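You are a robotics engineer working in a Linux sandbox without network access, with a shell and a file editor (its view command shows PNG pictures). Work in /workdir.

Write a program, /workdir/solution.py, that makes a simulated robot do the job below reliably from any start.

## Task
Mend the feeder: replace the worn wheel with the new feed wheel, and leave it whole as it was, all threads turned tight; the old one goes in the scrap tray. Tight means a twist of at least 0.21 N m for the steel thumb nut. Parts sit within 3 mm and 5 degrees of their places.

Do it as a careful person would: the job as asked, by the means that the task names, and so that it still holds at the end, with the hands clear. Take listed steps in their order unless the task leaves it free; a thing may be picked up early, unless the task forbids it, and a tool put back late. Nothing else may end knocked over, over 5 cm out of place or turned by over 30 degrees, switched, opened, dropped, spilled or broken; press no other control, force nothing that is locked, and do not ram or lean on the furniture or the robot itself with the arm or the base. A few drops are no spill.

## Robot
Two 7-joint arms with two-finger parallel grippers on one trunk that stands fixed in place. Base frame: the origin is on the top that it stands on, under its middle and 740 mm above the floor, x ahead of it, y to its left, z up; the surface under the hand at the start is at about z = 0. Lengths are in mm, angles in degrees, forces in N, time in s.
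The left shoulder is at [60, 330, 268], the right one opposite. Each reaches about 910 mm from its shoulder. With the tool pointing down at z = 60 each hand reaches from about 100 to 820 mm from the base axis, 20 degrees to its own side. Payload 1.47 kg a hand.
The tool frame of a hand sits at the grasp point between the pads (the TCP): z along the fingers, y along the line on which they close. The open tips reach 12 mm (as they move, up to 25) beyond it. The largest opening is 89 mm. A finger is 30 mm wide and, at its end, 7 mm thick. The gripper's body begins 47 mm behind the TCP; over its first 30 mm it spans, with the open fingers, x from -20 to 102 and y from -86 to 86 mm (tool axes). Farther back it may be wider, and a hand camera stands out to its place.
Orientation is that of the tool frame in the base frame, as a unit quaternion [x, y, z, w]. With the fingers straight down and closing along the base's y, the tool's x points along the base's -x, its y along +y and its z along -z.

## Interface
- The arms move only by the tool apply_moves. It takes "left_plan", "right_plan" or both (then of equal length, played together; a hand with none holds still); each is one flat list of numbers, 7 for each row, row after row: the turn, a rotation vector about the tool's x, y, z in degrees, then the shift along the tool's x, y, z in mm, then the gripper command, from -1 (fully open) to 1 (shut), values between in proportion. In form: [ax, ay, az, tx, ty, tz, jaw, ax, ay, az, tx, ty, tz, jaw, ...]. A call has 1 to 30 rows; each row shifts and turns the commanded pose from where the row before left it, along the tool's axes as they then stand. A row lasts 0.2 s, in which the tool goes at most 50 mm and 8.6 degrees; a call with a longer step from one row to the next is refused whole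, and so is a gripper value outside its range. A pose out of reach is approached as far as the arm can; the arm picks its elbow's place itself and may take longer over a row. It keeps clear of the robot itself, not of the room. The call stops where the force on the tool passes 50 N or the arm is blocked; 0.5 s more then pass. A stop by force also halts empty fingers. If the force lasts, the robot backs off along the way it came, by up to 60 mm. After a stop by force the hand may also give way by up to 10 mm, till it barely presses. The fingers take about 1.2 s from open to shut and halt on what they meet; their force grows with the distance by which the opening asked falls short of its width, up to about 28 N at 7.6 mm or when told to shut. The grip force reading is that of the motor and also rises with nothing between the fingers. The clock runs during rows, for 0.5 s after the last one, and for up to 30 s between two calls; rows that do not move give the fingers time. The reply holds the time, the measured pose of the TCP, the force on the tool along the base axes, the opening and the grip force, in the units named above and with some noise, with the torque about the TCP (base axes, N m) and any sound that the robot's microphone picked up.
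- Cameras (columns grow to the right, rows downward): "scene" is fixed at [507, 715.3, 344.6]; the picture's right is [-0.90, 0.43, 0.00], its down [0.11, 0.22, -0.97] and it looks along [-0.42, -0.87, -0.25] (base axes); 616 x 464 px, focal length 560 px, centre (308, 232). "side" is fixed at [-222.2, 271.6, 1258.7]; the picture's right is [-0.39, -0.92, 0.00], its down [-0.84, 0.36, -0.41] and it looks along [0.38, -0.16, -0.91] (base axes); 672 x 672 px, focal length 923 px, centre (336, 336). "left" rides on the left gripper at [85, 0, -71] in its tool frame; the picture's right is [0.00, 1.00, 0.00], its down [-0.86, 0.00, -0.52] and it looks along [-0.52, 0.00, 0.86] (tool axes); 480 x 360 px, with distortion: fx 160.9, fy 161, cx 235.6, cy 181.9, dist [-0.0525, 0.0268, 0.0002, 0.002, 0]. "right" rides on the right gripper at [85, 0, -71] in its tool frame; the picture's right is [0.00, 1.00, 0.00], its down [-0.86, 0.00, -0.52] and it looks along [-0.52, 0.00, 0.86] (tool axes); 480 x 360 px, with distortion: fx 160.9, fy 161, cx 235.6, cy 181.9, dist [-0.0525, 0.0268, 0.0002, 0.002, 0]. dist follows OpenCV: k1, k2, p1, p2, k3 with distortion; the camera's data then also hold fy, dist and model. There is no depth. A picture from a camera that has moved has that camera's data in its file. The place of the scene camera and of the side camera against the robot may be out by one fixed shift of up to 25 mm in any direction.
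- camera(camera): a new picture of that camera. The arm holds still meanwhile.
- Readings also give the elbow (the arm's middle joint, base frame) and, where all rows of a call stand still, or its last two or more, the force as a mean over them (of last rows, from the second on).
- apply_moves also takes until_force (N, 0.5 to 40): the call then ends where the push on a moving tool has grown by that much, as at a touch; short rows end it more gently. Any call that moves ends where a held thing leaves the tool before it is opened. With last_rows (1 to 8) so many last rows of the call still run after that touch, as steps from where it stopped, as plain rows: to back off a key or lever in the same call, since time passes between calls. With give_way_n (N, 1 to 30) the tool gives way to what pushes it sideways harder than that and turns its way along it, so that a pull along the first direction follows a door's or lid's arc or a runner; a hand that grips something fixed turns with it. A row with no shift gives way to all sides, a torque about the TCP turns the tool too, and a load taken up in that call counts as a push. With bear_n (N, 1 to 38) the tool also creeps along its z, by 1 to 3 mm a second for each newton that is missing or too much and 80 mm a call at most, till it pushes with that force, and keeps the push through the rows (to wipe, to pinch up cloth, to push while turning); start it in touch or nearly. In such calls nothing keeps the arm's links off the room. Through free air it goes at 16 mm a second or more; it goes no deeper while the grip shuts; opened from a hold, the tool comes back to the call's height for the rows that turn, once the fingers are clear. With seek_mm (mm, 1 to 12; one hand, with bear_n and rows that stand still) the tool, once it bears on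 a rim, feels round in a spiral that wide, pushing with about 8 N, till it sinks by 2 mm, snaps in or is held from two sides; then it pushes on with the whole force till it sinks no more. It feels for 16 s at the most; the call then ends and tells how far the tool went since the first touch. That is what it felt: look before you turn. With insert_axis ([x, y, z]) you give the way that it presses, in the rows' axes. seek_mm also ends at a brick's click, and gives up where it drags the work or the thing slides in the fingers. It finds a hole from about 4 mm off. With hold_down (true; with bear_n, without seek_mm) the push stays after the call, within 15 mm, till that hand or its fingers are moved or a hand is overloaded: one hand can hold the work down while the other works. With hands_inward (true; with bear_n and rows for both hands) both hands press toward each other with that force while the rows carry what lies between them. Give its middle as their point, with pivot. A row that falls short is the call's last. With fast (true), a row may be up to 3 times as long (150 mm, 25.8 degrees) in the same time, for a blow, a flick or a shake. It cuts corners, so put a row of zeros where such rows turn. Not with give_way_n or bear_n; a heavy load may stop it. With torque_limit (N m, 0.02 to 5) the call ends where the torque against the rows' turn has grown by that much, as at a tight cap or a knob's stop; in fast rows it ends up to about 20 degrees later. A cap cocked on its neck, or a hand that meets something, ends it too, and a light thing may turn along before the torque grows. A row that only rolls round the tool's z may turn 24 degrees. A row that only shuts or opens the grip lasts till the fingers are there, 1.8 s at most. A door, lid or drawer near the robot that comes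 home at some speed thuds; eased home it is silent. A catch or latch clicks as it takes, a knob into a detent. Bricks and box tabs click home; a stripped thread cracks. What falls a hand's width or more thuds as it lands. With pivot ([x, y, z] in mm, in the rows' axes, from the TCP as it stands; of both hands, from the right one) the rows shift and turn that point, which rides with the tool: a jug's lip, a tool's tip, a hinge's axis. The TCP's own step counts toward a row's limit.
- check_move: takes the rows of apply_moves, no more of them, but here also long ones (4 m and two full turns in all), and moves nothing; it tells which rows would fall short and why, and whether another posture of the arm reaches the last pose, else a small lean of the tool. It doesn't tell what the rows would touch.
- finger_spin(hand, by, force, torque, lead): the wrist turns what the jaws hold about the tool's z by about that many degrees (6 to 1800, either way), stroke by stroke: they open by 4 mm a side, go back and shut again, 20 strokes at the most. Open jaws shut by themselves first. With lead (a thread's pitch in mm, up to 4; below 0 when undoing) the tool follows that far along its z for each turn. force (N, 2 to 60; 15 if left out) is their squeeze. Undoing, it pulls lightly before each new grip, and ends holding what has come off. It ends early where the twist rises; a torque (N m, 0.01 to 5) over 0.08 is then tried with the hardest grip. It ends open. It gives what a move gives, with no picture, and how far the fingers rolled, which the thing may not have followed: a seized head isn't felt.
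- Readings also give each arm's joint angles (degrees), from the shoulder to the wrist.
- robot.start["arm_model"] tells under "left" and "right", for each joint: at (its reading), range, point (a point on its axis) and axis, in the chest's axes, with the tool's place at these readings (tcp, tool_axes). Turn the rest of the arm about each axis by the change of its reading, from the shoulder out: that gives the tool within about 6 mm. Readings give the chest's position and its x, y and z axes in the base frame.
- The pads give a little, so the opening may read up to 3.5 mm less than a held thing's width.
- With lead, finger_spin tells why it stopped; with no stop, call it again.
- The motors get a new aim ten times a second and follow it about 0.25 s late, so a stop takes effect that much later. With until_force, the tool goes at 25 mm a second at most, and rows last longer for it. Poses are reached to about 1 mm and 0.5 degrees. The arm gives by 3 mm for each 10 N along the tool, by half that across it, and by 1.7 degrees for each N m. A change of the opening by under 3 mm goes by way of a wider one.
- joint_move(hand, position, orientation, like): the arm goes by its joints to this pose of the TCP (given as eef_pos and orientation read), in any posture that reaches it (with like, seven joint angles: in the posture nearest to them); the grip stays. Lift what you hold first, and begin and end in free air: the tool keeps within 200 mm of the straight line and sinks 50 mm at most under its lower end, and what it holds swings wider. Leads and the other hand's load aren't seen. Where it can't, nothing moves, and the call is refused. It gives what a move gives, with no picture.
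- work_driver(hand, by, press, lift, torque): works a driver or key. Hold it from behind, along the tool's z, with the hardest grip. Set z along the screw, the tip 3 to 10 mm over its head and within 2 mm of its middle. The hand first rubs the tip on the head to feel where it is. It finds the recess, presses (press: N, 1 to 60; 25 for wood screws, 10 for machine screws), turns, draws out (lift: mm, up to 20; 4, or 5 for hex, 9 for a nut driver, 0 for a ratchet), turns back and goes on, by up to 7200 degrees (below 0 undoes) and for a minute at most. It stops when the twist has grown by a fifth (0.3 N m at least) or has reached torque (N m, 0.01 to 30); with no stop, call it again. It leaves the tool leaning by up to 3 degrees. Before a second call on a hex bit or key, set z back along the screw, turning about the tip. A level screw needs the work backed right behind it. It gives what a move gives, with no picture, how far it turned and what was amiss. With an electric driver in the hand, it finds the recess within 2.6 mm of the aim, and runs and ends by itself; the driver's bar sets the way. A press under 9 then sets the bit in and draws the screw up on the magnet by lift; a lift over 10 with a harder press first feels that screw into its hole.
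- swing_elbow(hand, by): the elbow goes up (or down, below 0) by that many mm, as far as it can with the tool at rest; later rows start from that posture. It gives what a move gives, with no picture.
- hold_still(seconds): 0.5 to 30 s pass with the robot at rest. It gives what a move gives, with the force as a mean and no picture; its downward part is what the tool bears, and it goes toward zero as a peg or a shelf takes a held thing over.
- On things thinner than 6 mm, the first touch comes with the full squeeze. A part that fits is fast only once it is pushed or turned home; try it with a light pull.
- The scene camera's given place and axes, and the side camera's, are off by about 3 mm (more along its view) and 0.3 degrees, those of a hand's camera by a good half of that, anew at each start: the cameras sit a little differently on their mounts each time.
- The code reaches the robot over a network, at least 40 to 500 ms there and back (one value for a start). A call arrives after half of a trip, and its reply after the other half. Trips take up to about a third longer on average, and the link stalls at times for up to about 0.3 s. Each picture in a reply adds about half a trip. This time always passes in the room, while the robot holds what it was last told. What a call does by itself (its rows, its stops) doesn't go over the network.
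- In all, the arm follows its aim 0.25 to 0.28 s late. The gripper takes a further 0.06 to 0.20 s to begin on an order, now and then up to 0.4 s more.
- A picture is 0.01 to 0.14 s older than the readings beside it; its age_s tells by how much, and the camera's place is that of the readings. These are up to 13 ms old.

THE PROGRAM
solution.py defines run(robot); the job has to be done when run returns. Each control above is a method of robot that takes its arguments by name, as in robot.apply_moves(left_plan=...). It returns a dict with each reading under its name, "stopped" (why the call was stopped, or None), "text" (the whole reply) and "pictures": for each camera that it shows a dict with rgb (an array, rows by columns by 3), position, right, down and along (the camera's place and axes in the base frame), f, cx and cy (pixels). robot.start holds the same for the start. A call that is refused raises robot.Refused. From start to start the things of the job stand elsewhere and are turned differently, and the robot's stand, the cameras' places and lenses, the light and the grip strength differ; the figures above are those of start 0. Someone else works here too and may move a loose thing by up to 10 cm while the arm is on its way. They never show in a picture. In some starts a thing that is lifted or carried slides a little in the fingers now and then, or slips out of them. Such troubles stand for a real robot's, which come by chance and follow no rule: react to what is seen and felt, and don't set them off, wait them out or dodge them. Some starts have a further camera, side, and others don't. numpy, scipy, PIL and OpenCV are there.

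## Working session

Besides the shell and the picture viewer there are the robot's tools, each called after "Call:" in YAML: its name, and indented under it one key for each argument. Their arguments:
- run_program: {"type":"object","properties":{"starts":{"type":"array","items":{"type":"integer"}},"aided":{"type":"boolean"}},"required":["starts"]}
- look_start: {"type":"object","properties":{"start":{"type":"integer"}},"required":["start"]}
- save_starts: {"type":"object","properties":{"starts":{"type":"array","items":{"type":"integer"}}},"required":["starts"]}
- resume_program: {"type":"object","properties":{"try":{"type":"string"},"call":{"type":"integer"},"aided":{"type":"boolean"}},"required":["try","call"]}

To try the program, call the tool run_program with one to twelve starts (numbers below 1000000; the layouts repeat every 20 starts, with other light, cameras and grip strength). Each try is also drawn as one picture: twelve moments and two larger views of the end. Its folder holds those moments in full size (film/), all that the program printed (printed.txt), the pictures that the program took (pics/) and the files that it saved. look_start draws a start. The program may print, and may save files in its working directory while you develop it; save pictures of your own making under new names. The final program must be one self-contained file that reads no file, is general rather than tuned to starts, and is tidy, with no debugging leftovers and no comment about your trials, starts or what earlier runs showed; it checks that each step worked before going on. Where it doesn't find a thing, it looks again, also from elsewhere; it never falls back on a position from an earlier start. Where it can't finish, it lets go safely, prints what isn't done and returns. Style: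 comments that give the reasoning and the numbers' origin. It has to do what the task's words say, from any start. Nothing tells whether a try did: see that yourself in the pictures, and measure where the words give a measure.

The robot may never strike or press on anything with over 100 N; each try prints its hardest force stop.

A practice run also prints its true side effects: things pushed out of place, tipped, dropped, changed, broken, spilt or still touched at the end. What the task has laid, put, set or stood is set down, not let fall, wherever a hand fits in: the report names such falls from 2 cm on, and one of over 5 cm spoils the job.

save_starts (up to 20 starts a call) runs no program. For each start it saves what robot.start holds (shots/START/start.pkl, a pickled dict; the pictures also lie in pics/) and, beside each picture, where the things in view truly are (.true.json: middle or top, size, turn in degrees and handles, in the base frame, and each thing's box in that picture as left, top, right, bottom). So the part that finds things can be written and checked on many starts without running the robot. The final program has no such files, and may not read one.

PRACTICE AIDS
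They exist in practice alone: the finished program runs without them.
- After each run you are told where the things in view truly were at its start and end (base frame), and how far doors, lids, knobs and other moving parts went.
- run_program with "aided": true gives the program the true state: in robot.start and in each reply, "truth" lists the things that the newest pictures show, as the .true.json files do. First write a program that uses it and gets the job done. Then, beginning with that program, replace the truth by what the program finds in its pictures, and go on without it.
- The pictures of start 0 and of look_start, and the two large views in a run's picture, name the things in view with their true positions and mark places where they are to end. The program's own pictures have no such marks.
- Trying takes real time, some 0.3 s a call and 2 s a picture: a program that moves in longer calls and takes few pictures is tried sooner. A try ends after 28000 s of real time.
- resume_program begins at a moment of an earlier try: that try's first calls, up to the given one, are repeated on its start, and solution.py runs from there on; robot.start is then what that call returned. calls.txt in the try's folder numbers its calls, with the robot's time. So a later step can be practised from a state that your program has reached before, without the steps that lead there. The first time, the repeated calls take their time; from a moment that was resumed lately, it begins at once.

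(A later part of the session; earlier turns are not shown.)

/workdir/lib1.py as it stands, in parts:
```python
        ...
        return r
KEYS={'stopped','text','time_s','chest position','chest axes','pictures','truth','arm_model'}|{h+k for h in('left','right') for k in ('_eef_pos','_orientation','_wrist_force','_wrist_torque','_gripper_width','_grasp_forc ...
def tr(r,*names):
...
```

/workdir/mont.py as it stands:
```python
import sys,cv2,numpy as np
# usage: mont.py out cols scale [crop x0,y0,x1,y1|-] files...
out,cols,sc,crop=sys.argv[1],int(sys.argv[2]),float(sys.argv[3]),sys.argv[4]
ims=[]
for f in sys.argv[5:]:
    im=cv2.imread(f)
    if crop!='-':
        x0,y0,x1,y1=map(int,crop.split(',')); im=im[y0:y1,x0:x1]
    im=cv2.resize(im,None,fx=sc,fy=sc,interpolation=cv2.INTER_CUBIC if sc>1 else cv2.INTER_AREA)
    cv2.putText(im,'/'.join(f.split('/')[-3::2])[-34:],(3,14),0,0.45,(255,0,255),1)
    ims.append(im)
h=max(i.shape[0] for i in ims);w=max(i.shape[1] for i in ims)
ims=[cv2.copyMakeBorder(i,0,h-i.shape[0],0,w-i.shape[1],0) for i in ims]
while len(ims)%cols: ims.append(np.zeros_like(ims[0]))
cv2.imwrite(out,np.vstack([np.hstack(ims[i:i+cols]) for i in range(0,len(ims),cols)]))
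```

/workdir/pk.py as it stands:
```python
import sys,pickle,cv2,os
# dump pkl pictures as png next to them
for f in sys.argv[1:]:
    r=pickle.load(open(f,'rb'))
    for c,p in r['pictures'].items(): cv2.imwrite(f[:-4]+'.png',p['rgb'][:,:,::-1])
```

Call:
run_program:
  starts: [22,23,26,29,33,37]
  aided: true

```text
start 22: the program ran to its end; ended at 31 s after 20 calls; force stops 0; side effects: none; picture: runs/012_start22/film.png
truly, at the start (base frame, mm): feeder cover middle [193.0, 130.0, 98.0], turned -90.0 degrees; feed wheel middle [151.0, -26.0, 9.0], turned 170.0 degrees; pinch roller middle [223.0, 130.0, 57.0], turned -90.0 degrees; steel thumb nut middle [162.0, 202.0, 97.0], turned -90.0 degrees; steel thumb nut middle [162.0, 58.0, 97.0], turned -90.0 degrees; worn wheel middle [170.0, 130.0, 57.0], turned -90.0 degrees; scrap tray top [97.0, -155.0, 4.0], turned 8.0 degrees; leaflet middle [456.0, 86.0, 133.0], turned -74.0 degrees
truly, at the end (base frame, mm): feeder cover middle [193.0, 130.0, 98.0], turned -90.0 degrees; feed wheel middle [151.0, -26.0, 9.0], turned 170.0 degrees; pinch roller middle [223.0, 130.0, 57.0], turned -90.0 degrees; steel thumb nut middle [162.0, 202.0, 97.0], turned -90.0 degrees; steel thumb nut middle [162.0, 58.0, 97.0], turned -90.0 degrees; worn wheel middle [170.0, 130.0, 57.0], turned -90.0 degrees; scrap tray top [97.0, -155.0, 4.0], turned 8.0 degrees
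[5.6] jm p[ 329.5 -560.5  349.7] e[-0.5 -0.5 -0.3] psi -40.0 tl[-0.22  0.08] F[-0.3  0.3  0.6] T[ 0.   -0.01 -0.03] w88.7 g0.1 J[-39.5, -23.7, -0.8, 120.0, -0.3, 83.9, -0.2]
[8.6] jm p[290.2  99.9 330.2] e[ 0.2 -0.1  0.2] psi -0.3 tl[0.   0.23] F[-0.5  0.4 -0.2] T[0.   0.01 0.02] w88.9 g0.0 J[42.9, -29.8, 1.7, 127.8, 0.7, 82.1, 44.0]
[11.7] go p[228.9 199.5 308.5] e[-1.1 -0.5 -1.5] psi -89.7 tl[ 0.   -0.16] F[-0.2  0.2  0.3] T[0.   0.03 0.02] w88.9 g0.1 J[63.9, -56.9, -15.2, 144.4, -12.7, 91.4, -34.6]
[14.5] go p[247.2 142.2 169.6] e[ 0.75 -0.76 -0.4 ] psi -166.4 tl[0.23 0.03] F[0.6 0.2 0.1] T[-0.01  0.02  0.03] w49.9 g0.1 J[87.4, -49.7, -39.5, 158.6, -32.0, 67.2, -93.5]
[18.1] go p[162.3 176.9 150.8] e[-0.24  1.1   0.8 ] psi -56.1 tl[-0.21 -0.15] F[0.5 0.1 0. ] T[-0.02  0.    0.02] w49.9 g0.0 J[62.1, -64.1, -6.5, 174.2, -5.9, 69.9, 5.1]
[21.7] go p[160.1  85.  150.7] e[-0.28 -0.72  0.7 ] psi 53.5 tl[-0.05  0.1 ] F[ 0.4 -0.2 -0.6] T[-0.01 -0.02 -0.03] w49.9 g0.0 J[42.0, -40.6, 26.3, 161.8, 19.9, 57.4, 105.0]
[23.9] go p[192.6 128.7 170.1] e[-0.4 -1.3  0.1] psi -0.2 tl[-0.   -0.11] F[ 0.6  0.6 -0.3] T[ 0.02  0.01 -0.01] w49.9 g0.1 J[48.8, -46.3, 7.7, 163.9, 6.3, 62.2, 50.9]
[25.7] go p[150.6 -25.9 169.3] e[-0.4  0.1 -0.7] psi -35.5 tl[ 0.11 -0.03] F[-0.4 -0.2 -0.6] T[-0.02 -0.02  0.04] w69.8 g0.0 J[60.4, -16.0, 15.0, 143.1, 4.9, 52.4, 36.2]
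[28.6] go p[222.  331.3 170.5] e[2.  1.3 0.5] psi -0.3 tl[-0.12 -0.23] F[-0.4 -0.3 -0.7] T[-0.01 -0.03 -0.04] w69.8 g0.1 J[22.5, -76.5, -20.4, 172.6, -19.7, 83.5, 19.5]
[31.0] go p[199.7 448.9 251.1] e[-0.3 -1.1  1.1] psi 60.3 tl[0.18 0.37] F[ 0.3  0.6 -0.2] T[0.01 0.02 0.02] w69.8 g0.0 J[-4.1, -70.5, -21.7, 156.8, -20.8, 92.0, 47.8]

start 23: the program ran to its end; ended at 35 s after 20 calls; force stops 0; side effects: none; picture: runs/012_start23/film.png
truly, at the start (base frame, mm): feeder cover middle [143.0, 130.0, 98.0], turned -90.0 degrees; feed wheel middle [136.0, -68.0, 9.0], turned 161.0 degrees; pinch roller middle [173.0, 130.0, 57.0], turned -90.0 degrees; steel thumb nut middle [112.0, 202.0, 97.0], turned -90.0 degrees; steel thumb nut middle [112.0, 58.0, 97.0], turned -90.0 degrees; worn wheel middle [120.0, 130.0, 57.0], turned -90.0 degrees; scrap tray top [178.0, -239.0, 4.0], turned -87.0 degrees; leaflet middle [432.0, 118.0, 133.0], turned -95.0 degrees; scrap tray middle [178.0, -239.0, 14.0], turned -87.0 degrees
truly, at the end (base frame, mm): feeder cover middle [143.0, 130.0, 98.0], turned -90.0 degrees; feed wheel middle [136.0, -68.0, 9.0], turned 161.0 degrees; pinch roller middle [173.0, 130.0, 57.0], turned -90.0 degrees; steel thumb nut middle [112.0, 202.0, 97.0], turned -90.0 degrees; steel thumb nut middle [112.0, 58.0, 97.0], turned -90.0 degrees; worn wheel middle [120.0, 130.0, 57.0], turned -90.0 degrees; scrap tray top [178.0, -239.0, 4.0], turned -87.0 degrees; leaflet middle [432.0, 118.0, 133.0], turned -95.0 degrees
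[5.3] jm p[ 330.2 -560.1  350.2] e[ 0.2 -0.1  0.2] psi -39.9 tl[0.04 0.11] F[ 0.3  0.1 -0.5] T[ 0.02  0.02 -0.02] w88.7 g0.0 J[-40.4, -23.7, -0.1, 120.0, 0.1, 83.8, -0.5]
[9.9] jm p[290.6  99.5 329.8] e[ 0.6 -0.5 -0.2] psi 0.0 tl[0.   0.23] F[-0.1 -0.1  0.1] T[ 0.04  0.02 -0.02] w88.9 g0.1 J[42.3, -29.7, 2.1, 127.8, 0.9, 82.0, 44.0]
[13.1] go p[228.3 200.1 309.5] e[-1.7  0.1 -0.5] psi -90.0 tl[ 0.08 -0.57] F[-0.5 -0.4 -0.6] T[ 0.   -0.02  0.02] w88.9 g0.0 J[63.8, -57.4, -15.2, 144.5, -12.6, 91.5, -35.0]
[16.1] go p[199.2 135.1 171.2] e[1.25 2.66 1.2 ] psi -177.4 tl[-0.24  0.57] F[-0.7 -0.9  1.2] T[-0.05 -0.03  0.  ] w49.9 g0.1 J[92.6, -54.8, -35.2, 161.8, -29.9, 70.8, -95.8]
[19.7] go p[123.5 179.4 149.4] e[ 1.58 -1.4  -0.6 ] psi -67.3 tl[ 0.48 -0.32] F[-0.3 -0.7 -0.4] T[ 0.02 -0.05 -0.04] w49.9 g0.1 J[67.7, -73.4, -0.2, 177.2, -0.5, 75.7, 0.5]
[23.3] go p[101.1  94.1 148.7] e[-1.37  1.28 -1.3 ] psi 42.6 tl[-0.17  0.43] F[-0.1  0.1  0.3] T[-0.02  0.01  0.02] w49.9 g0.0 J[46.5, -51.1, 34.0, 165.0, 28.9, 64.3, 98.4]
[25.4] go p[142.7 129.7 168.3] e[-0.3 -0.3 -1.7] psi -0.2 tl[-0.12 -0.23] F[ 0.5 -0.5 -0.1] T[-0.04 -0.01 -0.02] w49.9 g0.0 J[51.1, -55.2, 15.9, 167.3, 14.3, 67.3, 54.6]
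[27.8] go p[136.4 -67.3 170.5] e[0.4 0.7 0.5] psi -39.2 tl[ 0. -0.] F[-0.5 -0.1  0.2] T[-0.02  0.01 -0.02] w69.9 g0.2 J[53.2, -9.1, 25.4, 135.9, 4.9, 52.4, 36.1]
[31.9] go p[221.6 327.5 170.3] e[ 1.6 -2.5  0.3] psi 0.1 tl[ 0.   -0.11] F[ 0.7  0.2 -0.9] T[-0.01 -0.01 -0.03] w69.9 g0.0 J[18.6, -75.3, -15.9, 173.1, -15.5, 82.0, 16.7]
[34.3] go p[198.4 449.8 252.6] e[-1.6 -0.2  2.6] psi 60.3 tl[ 0.27 -0.24] F[0.6 0.3 0. ] T[-0.01  0.03 -0.03] w69.9 g0.2 J[-9.0, -68.9, -19.7, 156.7, -18.1, 90.8, 43.5]

start 26: the program ran to its end; ended at 27 s after 18 calls; force stops 0; side effects: none; picture: runs/012_start26/film.png
truly, at the start (base frame, mm): feeder cover middle [243.0, 180.0, 98.0], turned -90.0 degrees; feed wheel middle [77.0, 218.0, 9.0], turned -60.0 degrees; pinch roller middle [273.0, 180.0, 57.0], turned -90.0 degrees; steel thumb nut middle [212.0, 252.0, 97.0], turned -90.0 degrees; steel thumb nut middle [212.0, 108.0, 97.0], turned -90.0 degrees; worn wheel middle [220.0, 180.0, 57.0], turned -90.0 degrees; scrap tray top [180.0, -135.0, 4.0], turned -47.0 degrees; leaflet middle [524.0, 127.0, 133.0], turned -91.0 degrees; scrap tray middle [180.0, -135.0, 14.0], turned -47.0 degrees
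truly, at the end (base frame, mm): feeder cover middle [243.0, 180.0, 98.0], turned -90.0 degrees; feed wheel middle [77.0, 218.0, 9.0], turned -60.0 degrees; pinch roller middle [273.0, 180.0, 57.0], turned -90.0 degrees; steel thumb nut middle [212.0, 252.0, 97.0], turned -90.0 degrees; steel thumb nut middle [212.0, 108.0, 97.0], turned -90.0 degrees; worn wheel middle [220.0, 180.0, 57.0], turned -90.0 degrees; scrap tray top [180.0, -135.0, 4.0], turned -47.0 degrees
[5.0] jm p[ 329.3 -560.2  349.6] e[-0.7 -0.2 -0.4] psi -40.2 tl[0.19 0.18] F[-0.6  0.3  0.5] T[0.01 0.   0.05] w88.5 g0.1 J[-40.2, -23.9, -0.4, 120.2, 0.2, 83.7, -0.3]
[7.9] jm p[290.2 100.1 330.3] e[0.2 0.1 0.3] psi 0.0 tl[-0.11 -0.  ] F[-0.7  0.1  0.4] T[-0.03  0.03 -0.01] w88.8 g0.1 J[42.9, -29.9, 1.5, 127.9, 0.8, 82.1, 44.1]
[11.0] go p[231.4 200.1 309.8] e[ 1.4  0.1 -0.2] psi -90.0 tl[ 0.32 -0.16] F[ 0.4  0.7 -0.4] T[-0.04  0.   -0.01] w88.8 g0.0 J[63.9, -56.9, -15.4, 144.2, -13.0, 91.4, -35.1]
[13.3] go p[287.2 207.5 168.6] e[-3.11 -0.55 -1.4 ] psi -149.5 tl[-0.47 -0.01] F[ 0.2 -0.5  0.6] T[ 0.03  0.   -0.01] w50.0 g0.0 J[77.3, -56.1, -44.9, 158.7, -37.6, 72.4, -87.9]
[16.9] go p[202.3 213.7 149.8] e[ 1.84 -1.17 -0.2 ] psi -39.0 tl[0.55 0.17] F[-0.8 -0.5  0.1] T[0.01 0.01 0.  ] w50.0 g0.2 J[50.1, -65.2, -10.9, 174.4, -11.1, 70.6, 10.2]
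[20.4] go p[223.4 129.6 150.7] e[-1.39  1.5   0.7 ] psi 70.5 tl[-0.2   0.28] F[-0.6 -0.9 -0.5] T[-0.01 -0.02 -0.03] w50.0 g0.1 J[31.3, -40.6, 20.0, 163.0, 15.3, 57.1, 108.6]
[22.9] go p[243.5 179.7 170.6] e[ 0.5 -0.3  0.6] psi 0.0 tl[-0.11 -0.46] F[-0.8 -0.5  0.1] T[ 0.01  0.06 -0.02] w50.0 g0.1 J[41.8, -47.3, -2.9, 164.6, -1.9, 62.5, 40.8]
[24.3] go p[218.5 329.5 169.2] e[-1.5 -0.5 -0.8] psi 0.1 tl[ 0.   -0.23] F[ 0.6  0.1 -0.6] T[ 0.01  0.   -0.01] w50.0 g0.1 J[22.6, -78.1, -20.2, 173.3, -19.6, 84.3, 20.4]
[26.7] go p[201.2 450.7 251.4] e[1.2 0.7 1.4] psi 60.3 tl[0.03 0.41] F[ 0.2 -0.7 -0.5] T[-0.02 -0.02 -0.02] w50.0 g0.0 J[-3.4, -70.1, -22.2, 156.4, -21.3, 91.9, 48.1]

start 29: the program ran to its end; ended at 31 s after 20 calls; force stops 0; side effects: none; picture: runs/012_start29/film.png
truly, at the start (base frame, mm): feeder cover middle [293.0, 230.0, 98.0], turned -90.0 degrees; feed wheel middle [238.0, 79.0, 9.0], turned 87.0 degrees; pinch roller middle [323.0, 230.0, 57.0], turned -90.0 degrees; steel thumb nut middle [262.0, 302.0, 97.0], turned -90.0 degrees; steel thumb nut middle [262.0, 158.0, 97.0], turned -90.0 degrees; worn wheel middle [270.0, 230.0, 57.0], turned -90.0 degrees; scrap tray top [180.0, -99.0, 4.0], turned 97.0 degrees; leaflet middle [535.0, 146.0, 133.0], turned -101.0 degrees; scrap tray middle [180.0, -99.0, 14.0], turned 97.0 degrees
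truly, at the end (base frame, mm): feeder cover middle [293.0, 230.0, 98.0], turned -90.0 degrees; feed wheel middle [238.0, 79.0, 9.0], turned 87.0 degrees; pinch roller middle [323.0, 230.0, 57.0], turned -90.0 degrees; steel thumb nut middle [262.0, 302.0, 97.0], turned -90.0 degrees; steel thumb nut middle [262.0, 158.0, 97.0], turned -90.0 degrees; worn wheel middle [270.0, 230.0, 57.0], turned -90.0 degrees; scrap tray top [180.0, -99.0, 4.0], turned 97.0 degrees
[5.3] jm p[ 329.3 -560.1  349.8] e[-0.7 -0.1 -0.2] psi -39.9 tl[ 0.11 -0.04] F[-0.7  0.1  0.1] T[-0.02  0.01 -0.02] w88.9 g0.1 J[-40.5, -24.0, 0.0, 120.3, 0.0, 83.6, -0.6]
[8.7] jm p[289.8  99.3 329.9] e[-0.2 -0.7 -0.1] psi -0.3 tl[0.   0.11] F[-0.2 -0.2  0.9] T[ 0.07 -0.03 -0.01] w88.5 g0.1 J[43.1, -29.8, 1.6, 127.9, 0.6, 82.0, 44.1]
[11.8] go p[229.9 200.3 308.7] e[-0.1  0.3 -1.3] psi -89.9 tl[ 0.16 -0.32] F[ 0.9 -0.6  0. ] T[ 0.03  0.   -0.04] w88.5 g0.0 J[64.3, -57.3, -15.6, 144.5, -13.1, 91.4, -34.6]
[13.7] go p[329.1 270.9 170.6] e[-1.57  0.83  0.6 ] psi -133.0 tl[-0.45  0.18] F[0.  0.3 0.5] T[ 0.01 -0.01  0.01] w50.0 g0.0 J[69.0, -56.3, -50.5, 155.1, -41.7, 74.2, -83.8]
[17.3] go p[242.5 251.8 149.2] e[ 0.04  0.11 -0.8 ] psi -23.2 tl[ 0.56 -0.12] F[ 0.1 -0.4  0.4] T[ 0.02 -0.02 -0.05] w50.0 g0.0 J[41.6, -61.6, -19.4, 172.5, -18.6, 68.2, 15.8]
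[20.8] go p[289.9 175.8 149.2] e[-0.    0.71 -0.8 ] psi 87.0 tl[-0.24  0.09] F[-1.  -0.1  0. ] T[0.02 0.02 0.01] w50.0 g0.0 J[25.1, -33.8, 9.0, 160.5, 6.2, 53.4, 115.8]
[23.8] go p[293.8 229.9 170.3] e[ 0.8 -0.1  0.3] psi -0.2 tl[-0.   -0.11] F[ 0.2 -0.3  0.4] T[ 0.01  0.   -0.08] w50.0 g0.0 J[39.0, -43.4, -15.5, 161.7, -12.0, 61.2, 33.2]
[25.5] go p[237.6  78.  169.7] e[-0.4 -1.  -0.3] psi -14.6 tl[-0.1   0.13] F[-0.3 -0.1  0. ] T[0.03 0.   0.02] w69.9 g0.0 J[56.9, -28.1, -2.0, 153.4, -1.1, 54.8, 41.2]
[28.4] go p[221.  331.2 170.8] e[1.  1.2 0.8] psi -0.2 tl[-0.11  0.11] F[ 0.9 -0.4 -0.4] T[-0.01  0.04  0.01] w69.9 g0.1 J[25.5, -77.9, -22.4, 172.5, -22.0, 85.0, 22.5]
[30.7] go p[199.5 450.2 249.3] e[-0.5  0.2 -0.7] psi 59.9 tl[ 0.27 -0.24] F[-0.7 -0.1  0.8] T[ 0.03  0.   -0.03] w69.9 g0.1 J[-0.8, -71.8, -24.2, 156.6, -22.7, 93.1, 49.7]

start 33: the program ran to its end; ended at 31 s after 18 calls; force stops 0; side effects: none; picture: runs/012_start33/film.png
truly, at the start (base frame, mm): feeder cover middle [193.0, 130.0, 98.0], turned -90.0 degrees; feed wheel middle [58.0, 237.0, 9.0], turned -20.0 degrees; pinch roller middle [223.0, 130.0, 57.0], turned -90.0 degrees; steel thumb nut middle [162.0, 202.0, 97.0], turned -90.0 degrees; steel thumb nut middle [162.0, 58.0, 97.0], turned -90.0 degrees; worn wheel middle [170.0, 130.0, 57.0], turned -90.0 degrees; scrap tray top [110.0, -185.0, 4.0], turned -55.0 degrees; leaflet middle [425.0, 129.0, 133.0], turned -94.0 degrees
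truly, at the end (base frame, mm): feeder cover middle [193.0, 130.0, 98.0], turned -90.0 degrees; feed wheel middle [58.0, 237.0, 9.0], turned -20.0 degrees; pinch roller middle [223.0, 130.0, 57.0], turned -90.0 degrees; steel thumb nut middle [162.0, 202.0, 97.0], turned -90.0 degrees; steel thumb nut middle [162.0, 58.0, 97.0], turned -90.0 degrees; worn wheel middle [170.0, 130.0, 57.0], turned -90.0 degrees; scrap tray top [110.0, -185.0, 4.0], turned -55.0 degrees; leaflet middle [425.0, 129.0, 133.0], turned -94.0 degrees
[5.5] jm p[ 330.  -559.5  349.9] e[ 0.   0.5 -0.1] psi -40.1 tl[-0.22  0.08] F[0.  0.4 0.3] T[ 0.03 -0.01  0.01] w88.8 g0.0 J[-40.5, -23.7, 0.1, 120.0, 0.0, 83.9, -0.3]
[10.2] jm p[289.7  99.7 330. ] e[-0.3 -0.3  0. ] psi -0.1 tl[0.   0.23] F[ 0.2  0.3 -0.8] T[0.02 0.01 0.02] w88.8 g0.1 J[42.9, -29.8, 1.8, 127.9, 0.7, 82.1, 44.2]
[13.5] go p[230.6 200.6 309.3] e[ 0.6  0.6 -0.7] psi -89.9 tl[ 0.08 -0.57] F[0.  0.7 0.8] T[-0.02 -0.01  0.  ] w88.8 g0.1 J[64.0, -57.2, -15.7, 144.3, -12.9, 91.4, -35.0]
[16.4] go p[246.  142.9 169.4] e[-0.45 -0.06 -0.6 ] psi -166.3 tl[-0.3   0.54] F[0.3 0.3 0.6] T[0.02 0.01 0.02] w50.0 g0.2 J[87.9, -49.6, -39.8, 158.3, -31.8, 67.9, -93.2]
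[20.2] go p[162.1 176.4 149.3] e[-0.44  0.6  -0.7 ] psi -56.5 tl[ 0.46 -0.12] F[ 0.5 -0.3  0.5] T[-0.01  0.01  0.01] w50.0 g0.0 J[61.9, -64.5, -5.6, 174.7, -5.7, 69.5, 5.1]
[23.9] go p[159.9  85.8 149.7] e[-0.48  0.08 -0.3 ] psi 53.9 tl[-0.05  0.1 ] F[0.  0.6 1.1] T[-0.05 -0.02  0.  ] w50.0 g0.0 J[41.4, -41.1, 26.8, 162.1, 20.6, 57.5, 104.7]
[26.1] go p[194.3 130.4 170.6] e[1.3 0.4 0.6] psi -0.6 tl[-0.11  0.  ] F[ 1.1 -0.7  0. ] T[ 0.02 -0.01 -0.02] w50.0 g0.0 J[49.1, -46.2, 6.7, 163.8, 5.6, 62.3, 50.5]
[28.1] go p[217.9 330.1 169.7] e[-2.1  0.1 -0.3] psi 0.0 tl[-0.11 -0.46] F[ 0.   0.2 -0.5] T[-0.01  0.01  0.01] w50.0 g0.0 J[23.7, -78.8, -21.4, 173.1, -20.5, 85.1, 21.1]
[30.5] go p[198.7 449.5 250.7] e[-1.3 -0.5  0.7] psi 60.3 tl[-0.02  0.26] F[-0.3  0.7 -0.1] T[ 0.    0.   -0.01] w50.0 g0.1 J[-2.8, -70.9, -22.6, 156.7, -21.6, 92.6, 48.7]

start 37: the program ran to its end; ended at 32 s after 20 calls; force stops 0; side effects: none; picture: runs/012_start37/film.png
truly, at the start (base frame, mm): feeder cover middle [343.0, 130.0, 98.0], turned -90.0 degrees; feed wheel middle [173.0, 125.0, 9.0], turned -156.0 degrees; pinch roller middle [373.0, 130.0, 57.0], turned -90.0 degrees; steel thumb nut middle [312.0, 202.0, 97.0], turned -90.0 degrees; steel thumb nut middle [312.0, 58.0, 97.0], turned -90.0 degrees; worn wheel middle [320.0, 130.0, 57.0], turned -90.0 degrees; scrap tray top [148.0, -72.0, 4.0], turned -163.0 degrees; leaflet middle [613.0, 191.0, 133.0], turned -98.0 degrees; scrap tray middle [148.0, -72.0, 14.0], turned -163.0 degrees
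truly, at the end (base frame, mm): feeder cover middle [343.0, 130.0, 98.0], turned -90.0 degrees; feed wheel middle [173.0, 125.0, 9.0], turned -156.0 degrees; pinch roller middle [373.0, 130.0, 57.0], turned -90.0 degrees; steel thumb nut middle [312.0, 202.0, 97.0], turned -90.0 degrees; steel thumb nut middle [312.0, 58.0, 97.0], turned -90.0 degrees; worn wheel middle [320.0, 130.0, 57.0], turned -90.0 degrees; scrap tray top [148.0, -72.0, 4.0], turned -163.0 degrees
[5.3] jm p[ 329.7 -559.9  349.9] e[-0.3  0.1 -0.1] psi -40.1 tl[-0.11  0.04] F[-0.1  0.3 -0.4] T[-0.03  0.03 -0.02] w88.8 g0.0 J[-39.2, -23.7, -1.0, 120.0, -0.4, 83.9, 0.0]
[9.7] jm p[289.8  99.9 329.7] e[-0.2 -0.1 -0.3] psi -0.2 tl[0.   0.11] F[-1.   0.2 -0.2] T[0.02 0.   0.02] w88.5 g0.1 J[41.9, -29.9, 2.4, 128.0, 1.2, 82.0, 43.6]
[13.1] go p[230.  200.4 310.6] e[0.  0.4 0.6] psi -89.8 tl[ 0.08 -0.24] F[ 0.2 -0.9 -0.2] T[-0.05 -0.03 -0.03] w88.5 g0.0 J[63.5, -56.8, -15.1, 144.0, -12.6, 91.6, -35.2]
[15.3] go p[387.6 161.3 170.1] e[-0.59 -0.05  0.1 ] psi -145.2 tl[-0.4   0.12] F[-0.9  0.2  0.4] T[0.03 0.   0.01] w49.7 g0.0 J[88.1, -28.0, -57.4, 141.1, -27.5, 58.5, -95.8]
[19.0] go p[298.5 162.2 149. ] e[ 0.42  0.46 -1.  ] psi -35.3 tl[0.58 0.3 ] F[0.1 0.2 0.4] T[-0.01  0.   -0.03] w49.7 g0.0 J[60.9, -33.1, -25.7, 158.1, -17.8, 53.4, 14.4]
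[22.6] go p[328.1  76.7 151.3] e[-0.43 -0.24  1.3 ] psi 74.8 tl[-0.18 -0.14] F[-0.3  0.8 -0.1] T[ 0.    0.   -0.01] w49.7 g0.0 J[48.0, -13.1, -4.7, 144.3, -1.1, 48.9, 118.9]
[25.5] go p[342.8 130.5 169.6] e[-0.2  0.5 -0.4] psi -0.3 tl[-0.   -0.34] F[ 0.3 -0.5 -0.1] T[0.02 0.03 0.02] w49.7 g0.0 J[54.9, -21.1, -19.2, 147.0, -8.2, 53.1, 41.5]
[27.2] go p[173.1 124.8 170.1] e[ 0.1 -0.2  0.1] psi -20.8 tl[0.15 0.2 ] F[-0.9 -0.5  0.4] T[-0.04 -0.04  0.01] w69.9 g0.0 J[66.5, -47.9, -5.2, 164.8, -4.5, 63.1, 44.3]
[29.2] go p[219.7 328.5 169.1] e[-0.3 -1.5 -0.9] psi 0.0 tl[-0.23 -0.34] F[ 0.7  0.6 -0.7] T[-0.01  0.01 -0.01] w69.9 g0.1 J[32.7, -81.1, -27.8, 172.2, -27.1, 88.0, 29.1]
[31.7] go p[199.5 448.9 251.7] e[-0.5 -1.1  1.7] psi 60.3 tl[0.04 0.16] F[-0.3  0.3  0.5] T[ 0.03 -0.01  0.02] w69.9 g0.1 J[7.6, -75.1, -27.2, 155.6, -26.6, 96.8, 56.9]
```

```bash
cd /workdir; for d in runs/012_*; do echo $d $(stat -c %y $d/start.pkl $d/T.pkl $d/film.png | cut -c12-19); done; python3 pk.py runs/012_*/{ov,cal,wh}*.pkl; python3 mont.py v/a.png 4 0.8 - runs/012_start{23,33,29}/{ov0,ov1,cal0,cal1,cal2,ov2,ov3}.png
```

```text
runs/012_start22 18:32:50 18:33:55 00:00:00
runs/012_start23 18:33:42 18:34:38 00:00:00
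runs/012_start26 18:32:50 18:33:51 00:00:00
runs/012_start29 18:32:52 18:33:51 00:00:00
runs/012_start33 18:32:41 18:33:45 00:00:00
runs/012_start37 18:33:42 18:34:36 00:00:00
```

View /workdir/v/a.png

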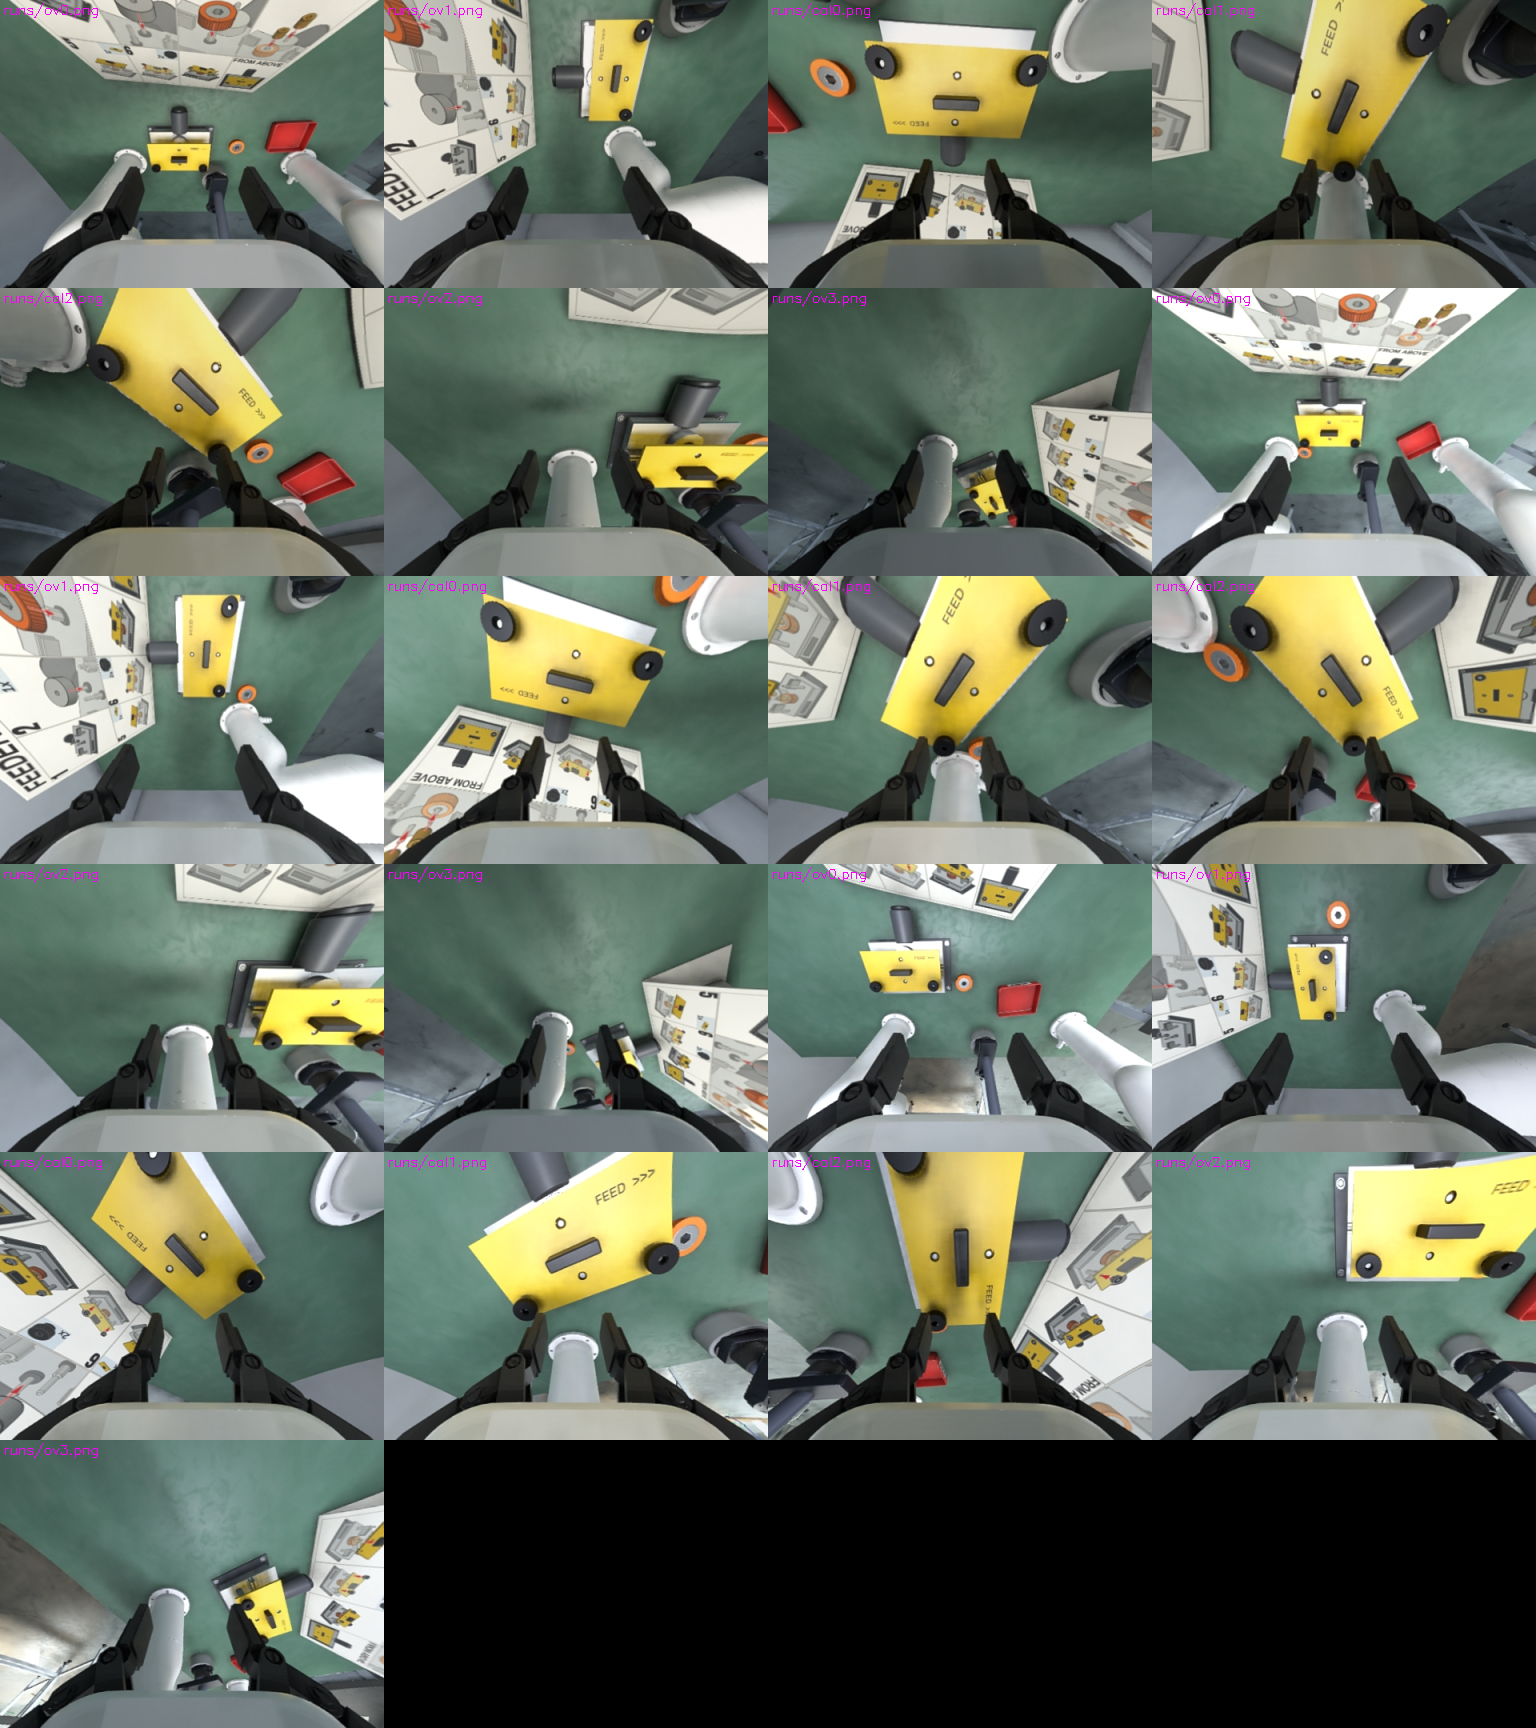

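```bash
cd /workdir; cat > per.py <<'EOF'
import numpy as np, cv2
from scipy.ndimage import map_coordinates, gaussian_filter1d
from scipy.optimize import least_squares
from scipy.spatial.transform import Rotation

def rot2(deg):
    c, s = np.cos(np.radians(deg)), np.sin(np.radians(deg))
    return np.array([[c, -s], [s, c]])

class View:
    def __init__(self, picture, mount=np.zeros(6)):
        self.rgb = picture['rgb'].astype(np.float32)
        u, _, vt = np.linalg.svd(np.array([picture[k] for k in ('right', 'down', 'along')], float))
        self.given_axes, self.given_place = u @ vt, np.array(picture['position'], float)
        self.focal = np.array([picture['f'], picture.get('fy', picture['f'])])
        self.centre = np.array([picture['cx'], picture['cy']])
        self.dist = np.array(picture.get('dist', np.zeros(5)), float)
        self.set_mount(mount)
    def set_mount(self, mount):
        self.place = self.given_place + mount[:3] @ self.given_axes
        self.axes = Rotation.from_rotvec(mount[3:6], degrees=True).as_matrix() @ self.given_axes
    def project(self, points):
        q = (points - self.place) @ self.axes.T
        depth = np.maximum(q[..., 2], 1e-3)
        x, y = q[..., 0] / depth, q[..., 1] / depth
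        r2 = x * x + y * y
        k1, k2, p1, p2, k3 = self.dist
        g = 1 + r2 * (k1 + r2 * (k2 + r2 * k3))
        px = np.stack([x * g + 2 * p1 * x * y + p2 * (r2 + 2 * x * x),
                       y * g + p1 * (r2 + 2 * y * y) + 2 * p2 * x * y], -1) * self.focal + self.centre + PIX
        px[r2 > 5] = -1e3
        return px
    def plan(self, centre, half, z, mm):
        k = np.arange(-half, half + mm / 2, mm)
        x, y = np.meshgrid(centre[0] + k, centre[1] + k, indexing='ij')
        px = self.project(np.stack([x, y, np.full_like(x, z)], -1)).astype(np.float32)
        return cv2.remap(self.rgb, px[..., 0], px[..., 1], cv2.INTER_LINEAR)
PIX=0.
def yellow(rgb):
    return np.minimum(rgb[..., 0], rgb[..., 1]) - rgb[..., 2]

def rectangle(a, b, n=3.):
    pts, nor = [], []
    for s in (1, -1):
        for t in np.arange(-b / 2 + 4, b / 2 - 3.9, n): pts.append((s * a / 2, t)); nor.append((s, 0))
        for t in np.arange(-a / 2 + 4, a / 2 - 3.9, n): pts.append((t, s * b / 2)); nor.append((0, s))
    return np.array(pts, float), np.array(nor, float)

def rim(view, outline, pose, thick):
    pts, nor = outline
    R = rot2(pose[3])
    p, n = pts @ R.T + pose[:2], nor @ R.T
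    facing = np.sum((view.place[:2] - p) * n, 1) > 0
    P = np.c_[p, pose[2] - thick * facing]
    px = view.project(P)
    t = view.project(P + .05 * np.c_[-n[:, 1], n[:, 0], 0 * n[:, 0]]) - px
    m = np.c_[-t[:, 1], t[:, 0]]
    m /= np.maximum(np.linalg.norm(m, axis=1, keepdims=True), 1e-9)
    return px, m

def edges(image, px, m, reach, least):
    s = np.arange(-reach - 2, reach + 2.01, .25)
    q = px[:, None] + s[None, :, None] * m[:, None]
    prof = map_coordinates(image, [q[..., 1], q[..., 0]], order=1, cval=np.nan)
    fall = -gaussian_filter1d(prof, 3, axis=1, order=1, mode='nearest') * 4
    ok = np.isfinite(fall).all(1)
    fall = np.nan_to_num(fall)
    i = 8 + np.argmax(fall[:, 8:-8], 1)
    r = np.arange(len(px))
    a, b, c = fall[r, i - 1], fall[r, i], fall[r, i + 1]
    ok &= (b > least) & (b >= a) & (b >= c)
    at = s[i] + .25 * .5 * (a - c) / np.minimum(a - 2 * b + c, -1e-9)
    return px + at[:, None] * m, ok
EOF
cat > t1.py <<'EOF'
import pickle,glob,sys,per
from per import *
np.set_printoptions(precision=2,suppress=True,linewidth=200)
def fit(views,c,free):
    feats=[yellow(v.rgb) for v in views]
    x=np.array([*c,88,0, 0,0,0,0,0,0, 0, 98,180,0,0.],float)
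    prior=np.array([50,50,.01,5, 2,2,2,.3,.3,.3, .5, .01,.01,.001,.001]); 
    for k,v in free.items(): prior[k]=v
    x0=x.copy()
    base=rectangle(98,180)
    def model(x,v):
        v.set_mount(x[4:10])
        o=(base[0]*[x[11]/98,x[12]/180],base[1])
        px,m=rim(v,o,x[:4],4)
        return px+x[13:15],m
    for reach in (6,3,2):
        obs=[edges(f,*model(x,v),reach,15) for v,f in zip(views,feats)]
        def res(x):
            out=[]
            for v,(e,ok) in zip(views,obs):
                px,m=model(x,v); out.append((np.sum((e-px)*m,1)-x[10])[ok]/.25)
            return np.r_[np.concatenate(out),(x-x0)/prior]
        r=least_squares(res,x,loss='cauchy',x_scale=np.minimum(prior,1)); x=r.x
    e=r.fun[:-15]*.25
    return x,len(e),np.median(abs(e))
for free in ({},{2:2,11:2,12:2,13:1,14:1}):
  for d in sorted(glob.glob('runs/012_*')):
    T=pickle.load(open(d+'/T.pkl','rb'));c=np.array(T['feeder cover']['centre'][:2])
    views=[View(pickle.load(open(f'{d}/{n}.pkl','rb'))['pictures']['left']) for n in ('cal0','cal1','cal2','ov0','ov1')]
    x,n,e=fit(views,c,free)
    print(d[-7:],x[:2]-c,x[2:4],'mount',x[4:10],'dil',x[10:11],x[11:],n,round(e,3))
EOF
python3 t1.py
```

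```text
start22 [0.04 0.51] [88.    0.39] mount [ 1.58  1.87  1.83 -0.15 -0.    0.2 ] dil [0.56] [ 96.15 179.04  -0.     0.  ] 707 0.156
start23 [0.16 0.33] [88.    0.04] mount [-3.31  0.82 -0.53 -0.11 -0.32 -0.15] dil [0.16] [ 97.16 180.    -0.     0.  ] 708 0.103
start26 [-0.39  0.3 ] [88.    0.41] mount [-1.4  -1.06  0.45  0.18 -0.44  0.23] dil [0.12] [ 97.57 180.     0.    -0.  ] 723 0.119
start29 [0.65 0.15] [88.  -0.1] mount [-1.   -0.89  3.17  0.05  0.04 -0.19] dil [0.06] [ 98. 180.   0.  -0.] 733 0.093
start33 [ 0.1  -0.31] [88.    0.06] mount [ 1.34 -0.31  1.79 -0.17 -0.18  0.3 ] dil [0.28] [ 96.74 179.26  -0.     0.  ] 719 0.112
start37 [-0.04 -0.69] [88.    0.33] mount [ 1.    0.04 -0.53 -0.2  -0.12  0.36] dil [-0.05] [ 98. 180.  -0.  -0.] 744 0.091
start22 [0.06 0.64] [88.37  0.28] mount [1.61 1.89 1.38 0.24 0.06 0.14] dil [0.64] [ 95.74 178.53  -0.13   1.05] 704 0.124
start23 [0.17 0.35] [87.96  0.04] mount [-3.34  0.91 -0.81  0.06 -0.22 -0.13] dil [0.13] [ 97.25 180.16  -0.39   0.58] 708 0.09
start26 [-0.39  0.29] [88.08  0.52] mount [-1.38 -0.9   0.24  0.15 -0.56  0.31] dil [0.03] [ 97.81 180.34   0.31   0.03] 723 0.119
start29 [0.66 0.11] [88.13 -0.19] mount [-0.94 -1.15  3.77 -0.07  0.07 -0.29] dil [0.21] [ 97.37 179.06   0.1   -0.57] 735 0.085
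start33 [ 0.11 -0.34] [90.39 -0.03] mount [ 1.3   0.81 -0.32  0.07  0.09  0.25] dil [0.36] [ 96.44 178.99  -0.85   0.64] 718 0.105
start37 [-0.04 -0.69] [87.77  0.43] mount [ 0.4   0.09 -1.39 -0.42 -0.19  0.39] dil [-0.23] [ 99.25 182.12  -0.54  -0.9 ] 744 0.089
```

```bash
cd /workdir; cat > t1.py <<'EOF'
import pickle,glob,sys,per
from per import *
np.set_printoptions(precision=2,suppress=True,linewidth=200)
def fit(views,c,free,feat=yellow):
    feats=[feat(v.rgb) for v in views]
    x=np.array([*c,88,0, 0,0,0,0,0,0, 0, 98,180,0,0.,0,0],float)
    prior=np.array([50,50,.01,5, 2,2,2,.3,.3,.3, .5, .01,.01,.001,.001,.001,.001]); 
    for k,v in free.items(): prior[k]=v
    x0=x.copy()
    base=rectangle(98,180)
    f0=views[0].focal.copy();d0=views[0].dist.copy()
    def model(x,v):
        v.set_mount(x[4:10]); v.focal=f0*(1+x[15]/100); v.dist=d0+[x[16]/100,0,0,0,0]
        o=(base[0]*[x[11]/98,x[12]/180],base[1])
        px,m=rim(v,o,x[:4],4)
        return px+x[13:15],m
    for reach in (6,3,2,2):
        obs=[edges(f,*model(x,v),reach,15) for v,f in zip(views,feats)]
        def res(x):
            out=[]
            for v,(e,ok) in zip(views,obs):
                px,m=model(x,v); out.append((np.sum((e-px)*m,1)-x[10])[ok]/.25)
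            e=np.concatenate(out)
            return np.r_[np.sign(e)*np.sqrt(np.log1p(e*e))*.5,(x-x0)/prior]
        r=least_squares(res,x,x_scale=np.minimum(prior,1)); x=r.x
    R=[]
    for v,(e,ok) in zip(views,obs):
        px,m=model(x,v); R.append((px[ok],m[ok],(np.sum((e-px)*m,1)-x[10])[ok]))
    e=np.concatenate([r[2] for r in R])
    return x,len(e),np.median(abs(e)),R
if __name__=='__main__':
 for free in ({},{2:2,11:2,12:2,13:1,14:1,15:2,16:2}):
  ims=[]
  for d in sorted(glob.glob('runs/012_*')):
    T=pickle.load(open(d+'/T.pkl','rb'));c=np.array(T['feeder cover']['centre'][:2])
    views=[View(pickle.load(open(f'{d}/{n}.pkl','rb'))['pictures']['left']) for n in ('cal0','cal1','cal2','ov0','ov1')]
    x,n,e,R=fit(views,c,free)
    print(d[-7:],x[:2]-c,x[2:4],'mount',x[4:10],'dil',x[10:11],x[11:],n,round(e,3))
    if not free and d[-2:] in('22','37'):
        for v,(px,m,e) in list(zip(views,R))[:3]:
            im=cv2.resize(v.rgb[:220,90:390,::-1].astype(np.uint8),None,fx=2,fy=2,interpolation=cv2.INTER_CUBIC)
            for p,n,r in zip(px,m,e):
                a=(p-[90,0])*2+.5; b=a+n*r*30
                cv2.line(im,tuple(map(int,a)),tuple(map(int,b)),(255,0,0),1)
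            ims.append(im)
  if ims: cv2.imwrite('v/a.png',np.vstack([np.hstack(ims[:3]),np.hstack(ims[3:])]))
EOF
python3 t1.py
```

```text
start22 [ 0.05 -0.15] [88.   0.6] mount [ 1.67  2.84  0.41 -0.35 -0.08  0.41] dil [0.22] [ 98. 180.   0.   0.   0.   0.] 694 0.22
start23 [0.17 0.62] [88.   -0.07] mount [-3.01  0.9  -0.9  -0.14 -0.2  -0.2 ] dil [-0.04] [ 98. 180.   0.   0.   0.   0.] 707 0.154
start26 [-0.35  0.19] [88.    0.36] mount [-1.5  -1.12  0.32  0.19 -0.45  0.17] dil [0.01] [ 98. 180.   0.  -0.   0.   0.] 723 0.143
start29 [0.65 0.15] [88.   -0.09] mount [-0.99 -0.87  3.17  0.05  0.04 -0.18] dil [0.06] [ 98. 180.   0.  -0.   0.  -0.] 733 0.093
start33 [ 0.11 -0.6 ] [88.    0.17] mount [ 1.45  0.05  1.06 -0.26 -0.17  0.38] dil [-0.01] [ 98. 180.  -0.   0.   0.   0.] 720 0.181
start37 [-0.04 -0.69] [88.   0.3] mount [ 1.02 -0.   -0.54 -0.18 -0.11  0.33] dil [-0.05] [ 98. 180.  -0.  -0.  -0.  -0.] 744 0.091
start22 [0.07 0.54] [87.4   0.37] mount [ 1.68  1.87  0.58 -0.13  0.1   0.23] dil [0.28] [ 96.99 179.93  -0.28   0.34   0.72   0.41] 706 0.132
start23 [0.19 0.43] [86.64  0.05] mount [-3.33  0.44 -0.98 -0.15 -0.32 -0.13] dil [-0.09] [ 98.09 181.03  -0.06   0.07   0.58   0.31] 706 0.085
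start26 [-0.38  0.31] [87.61  0.41] mount [-1.   -0.97 -0.75 -0.05 -0.36  0.29] dil [-0.23] [ 98.1  180.28   0.15  -0.21   1.08   0.66] 718 0.111
start29 [0.68 0.06] [89.14 -0.23] mount [-0.68 -0.36  1.49 -0.09  0.18 -0.28] dil [-0.07] [ 98.02 179.7    0.04  -0.33   0.78   0.26] 733 0.082
start33 [ 0.13 -0.4 ] [87.97  0.09] mount [ 1.44  0.1  -0.45 -0.23  0.04  0.37] dil [-0.07] [ 97.92 180.53  -0.63   0.14   1.06   0.3 ] 720 0.104
start37 [-0.04 -0.67] [87.66  0.4 ] mount [ 0.49 -0.16 -0.69 -0.31 -0.19  0.37] dil [-0.06] [ 98.69 181.37  -0.42  -0.7   -0.22  -0.07] 744 0.087
```

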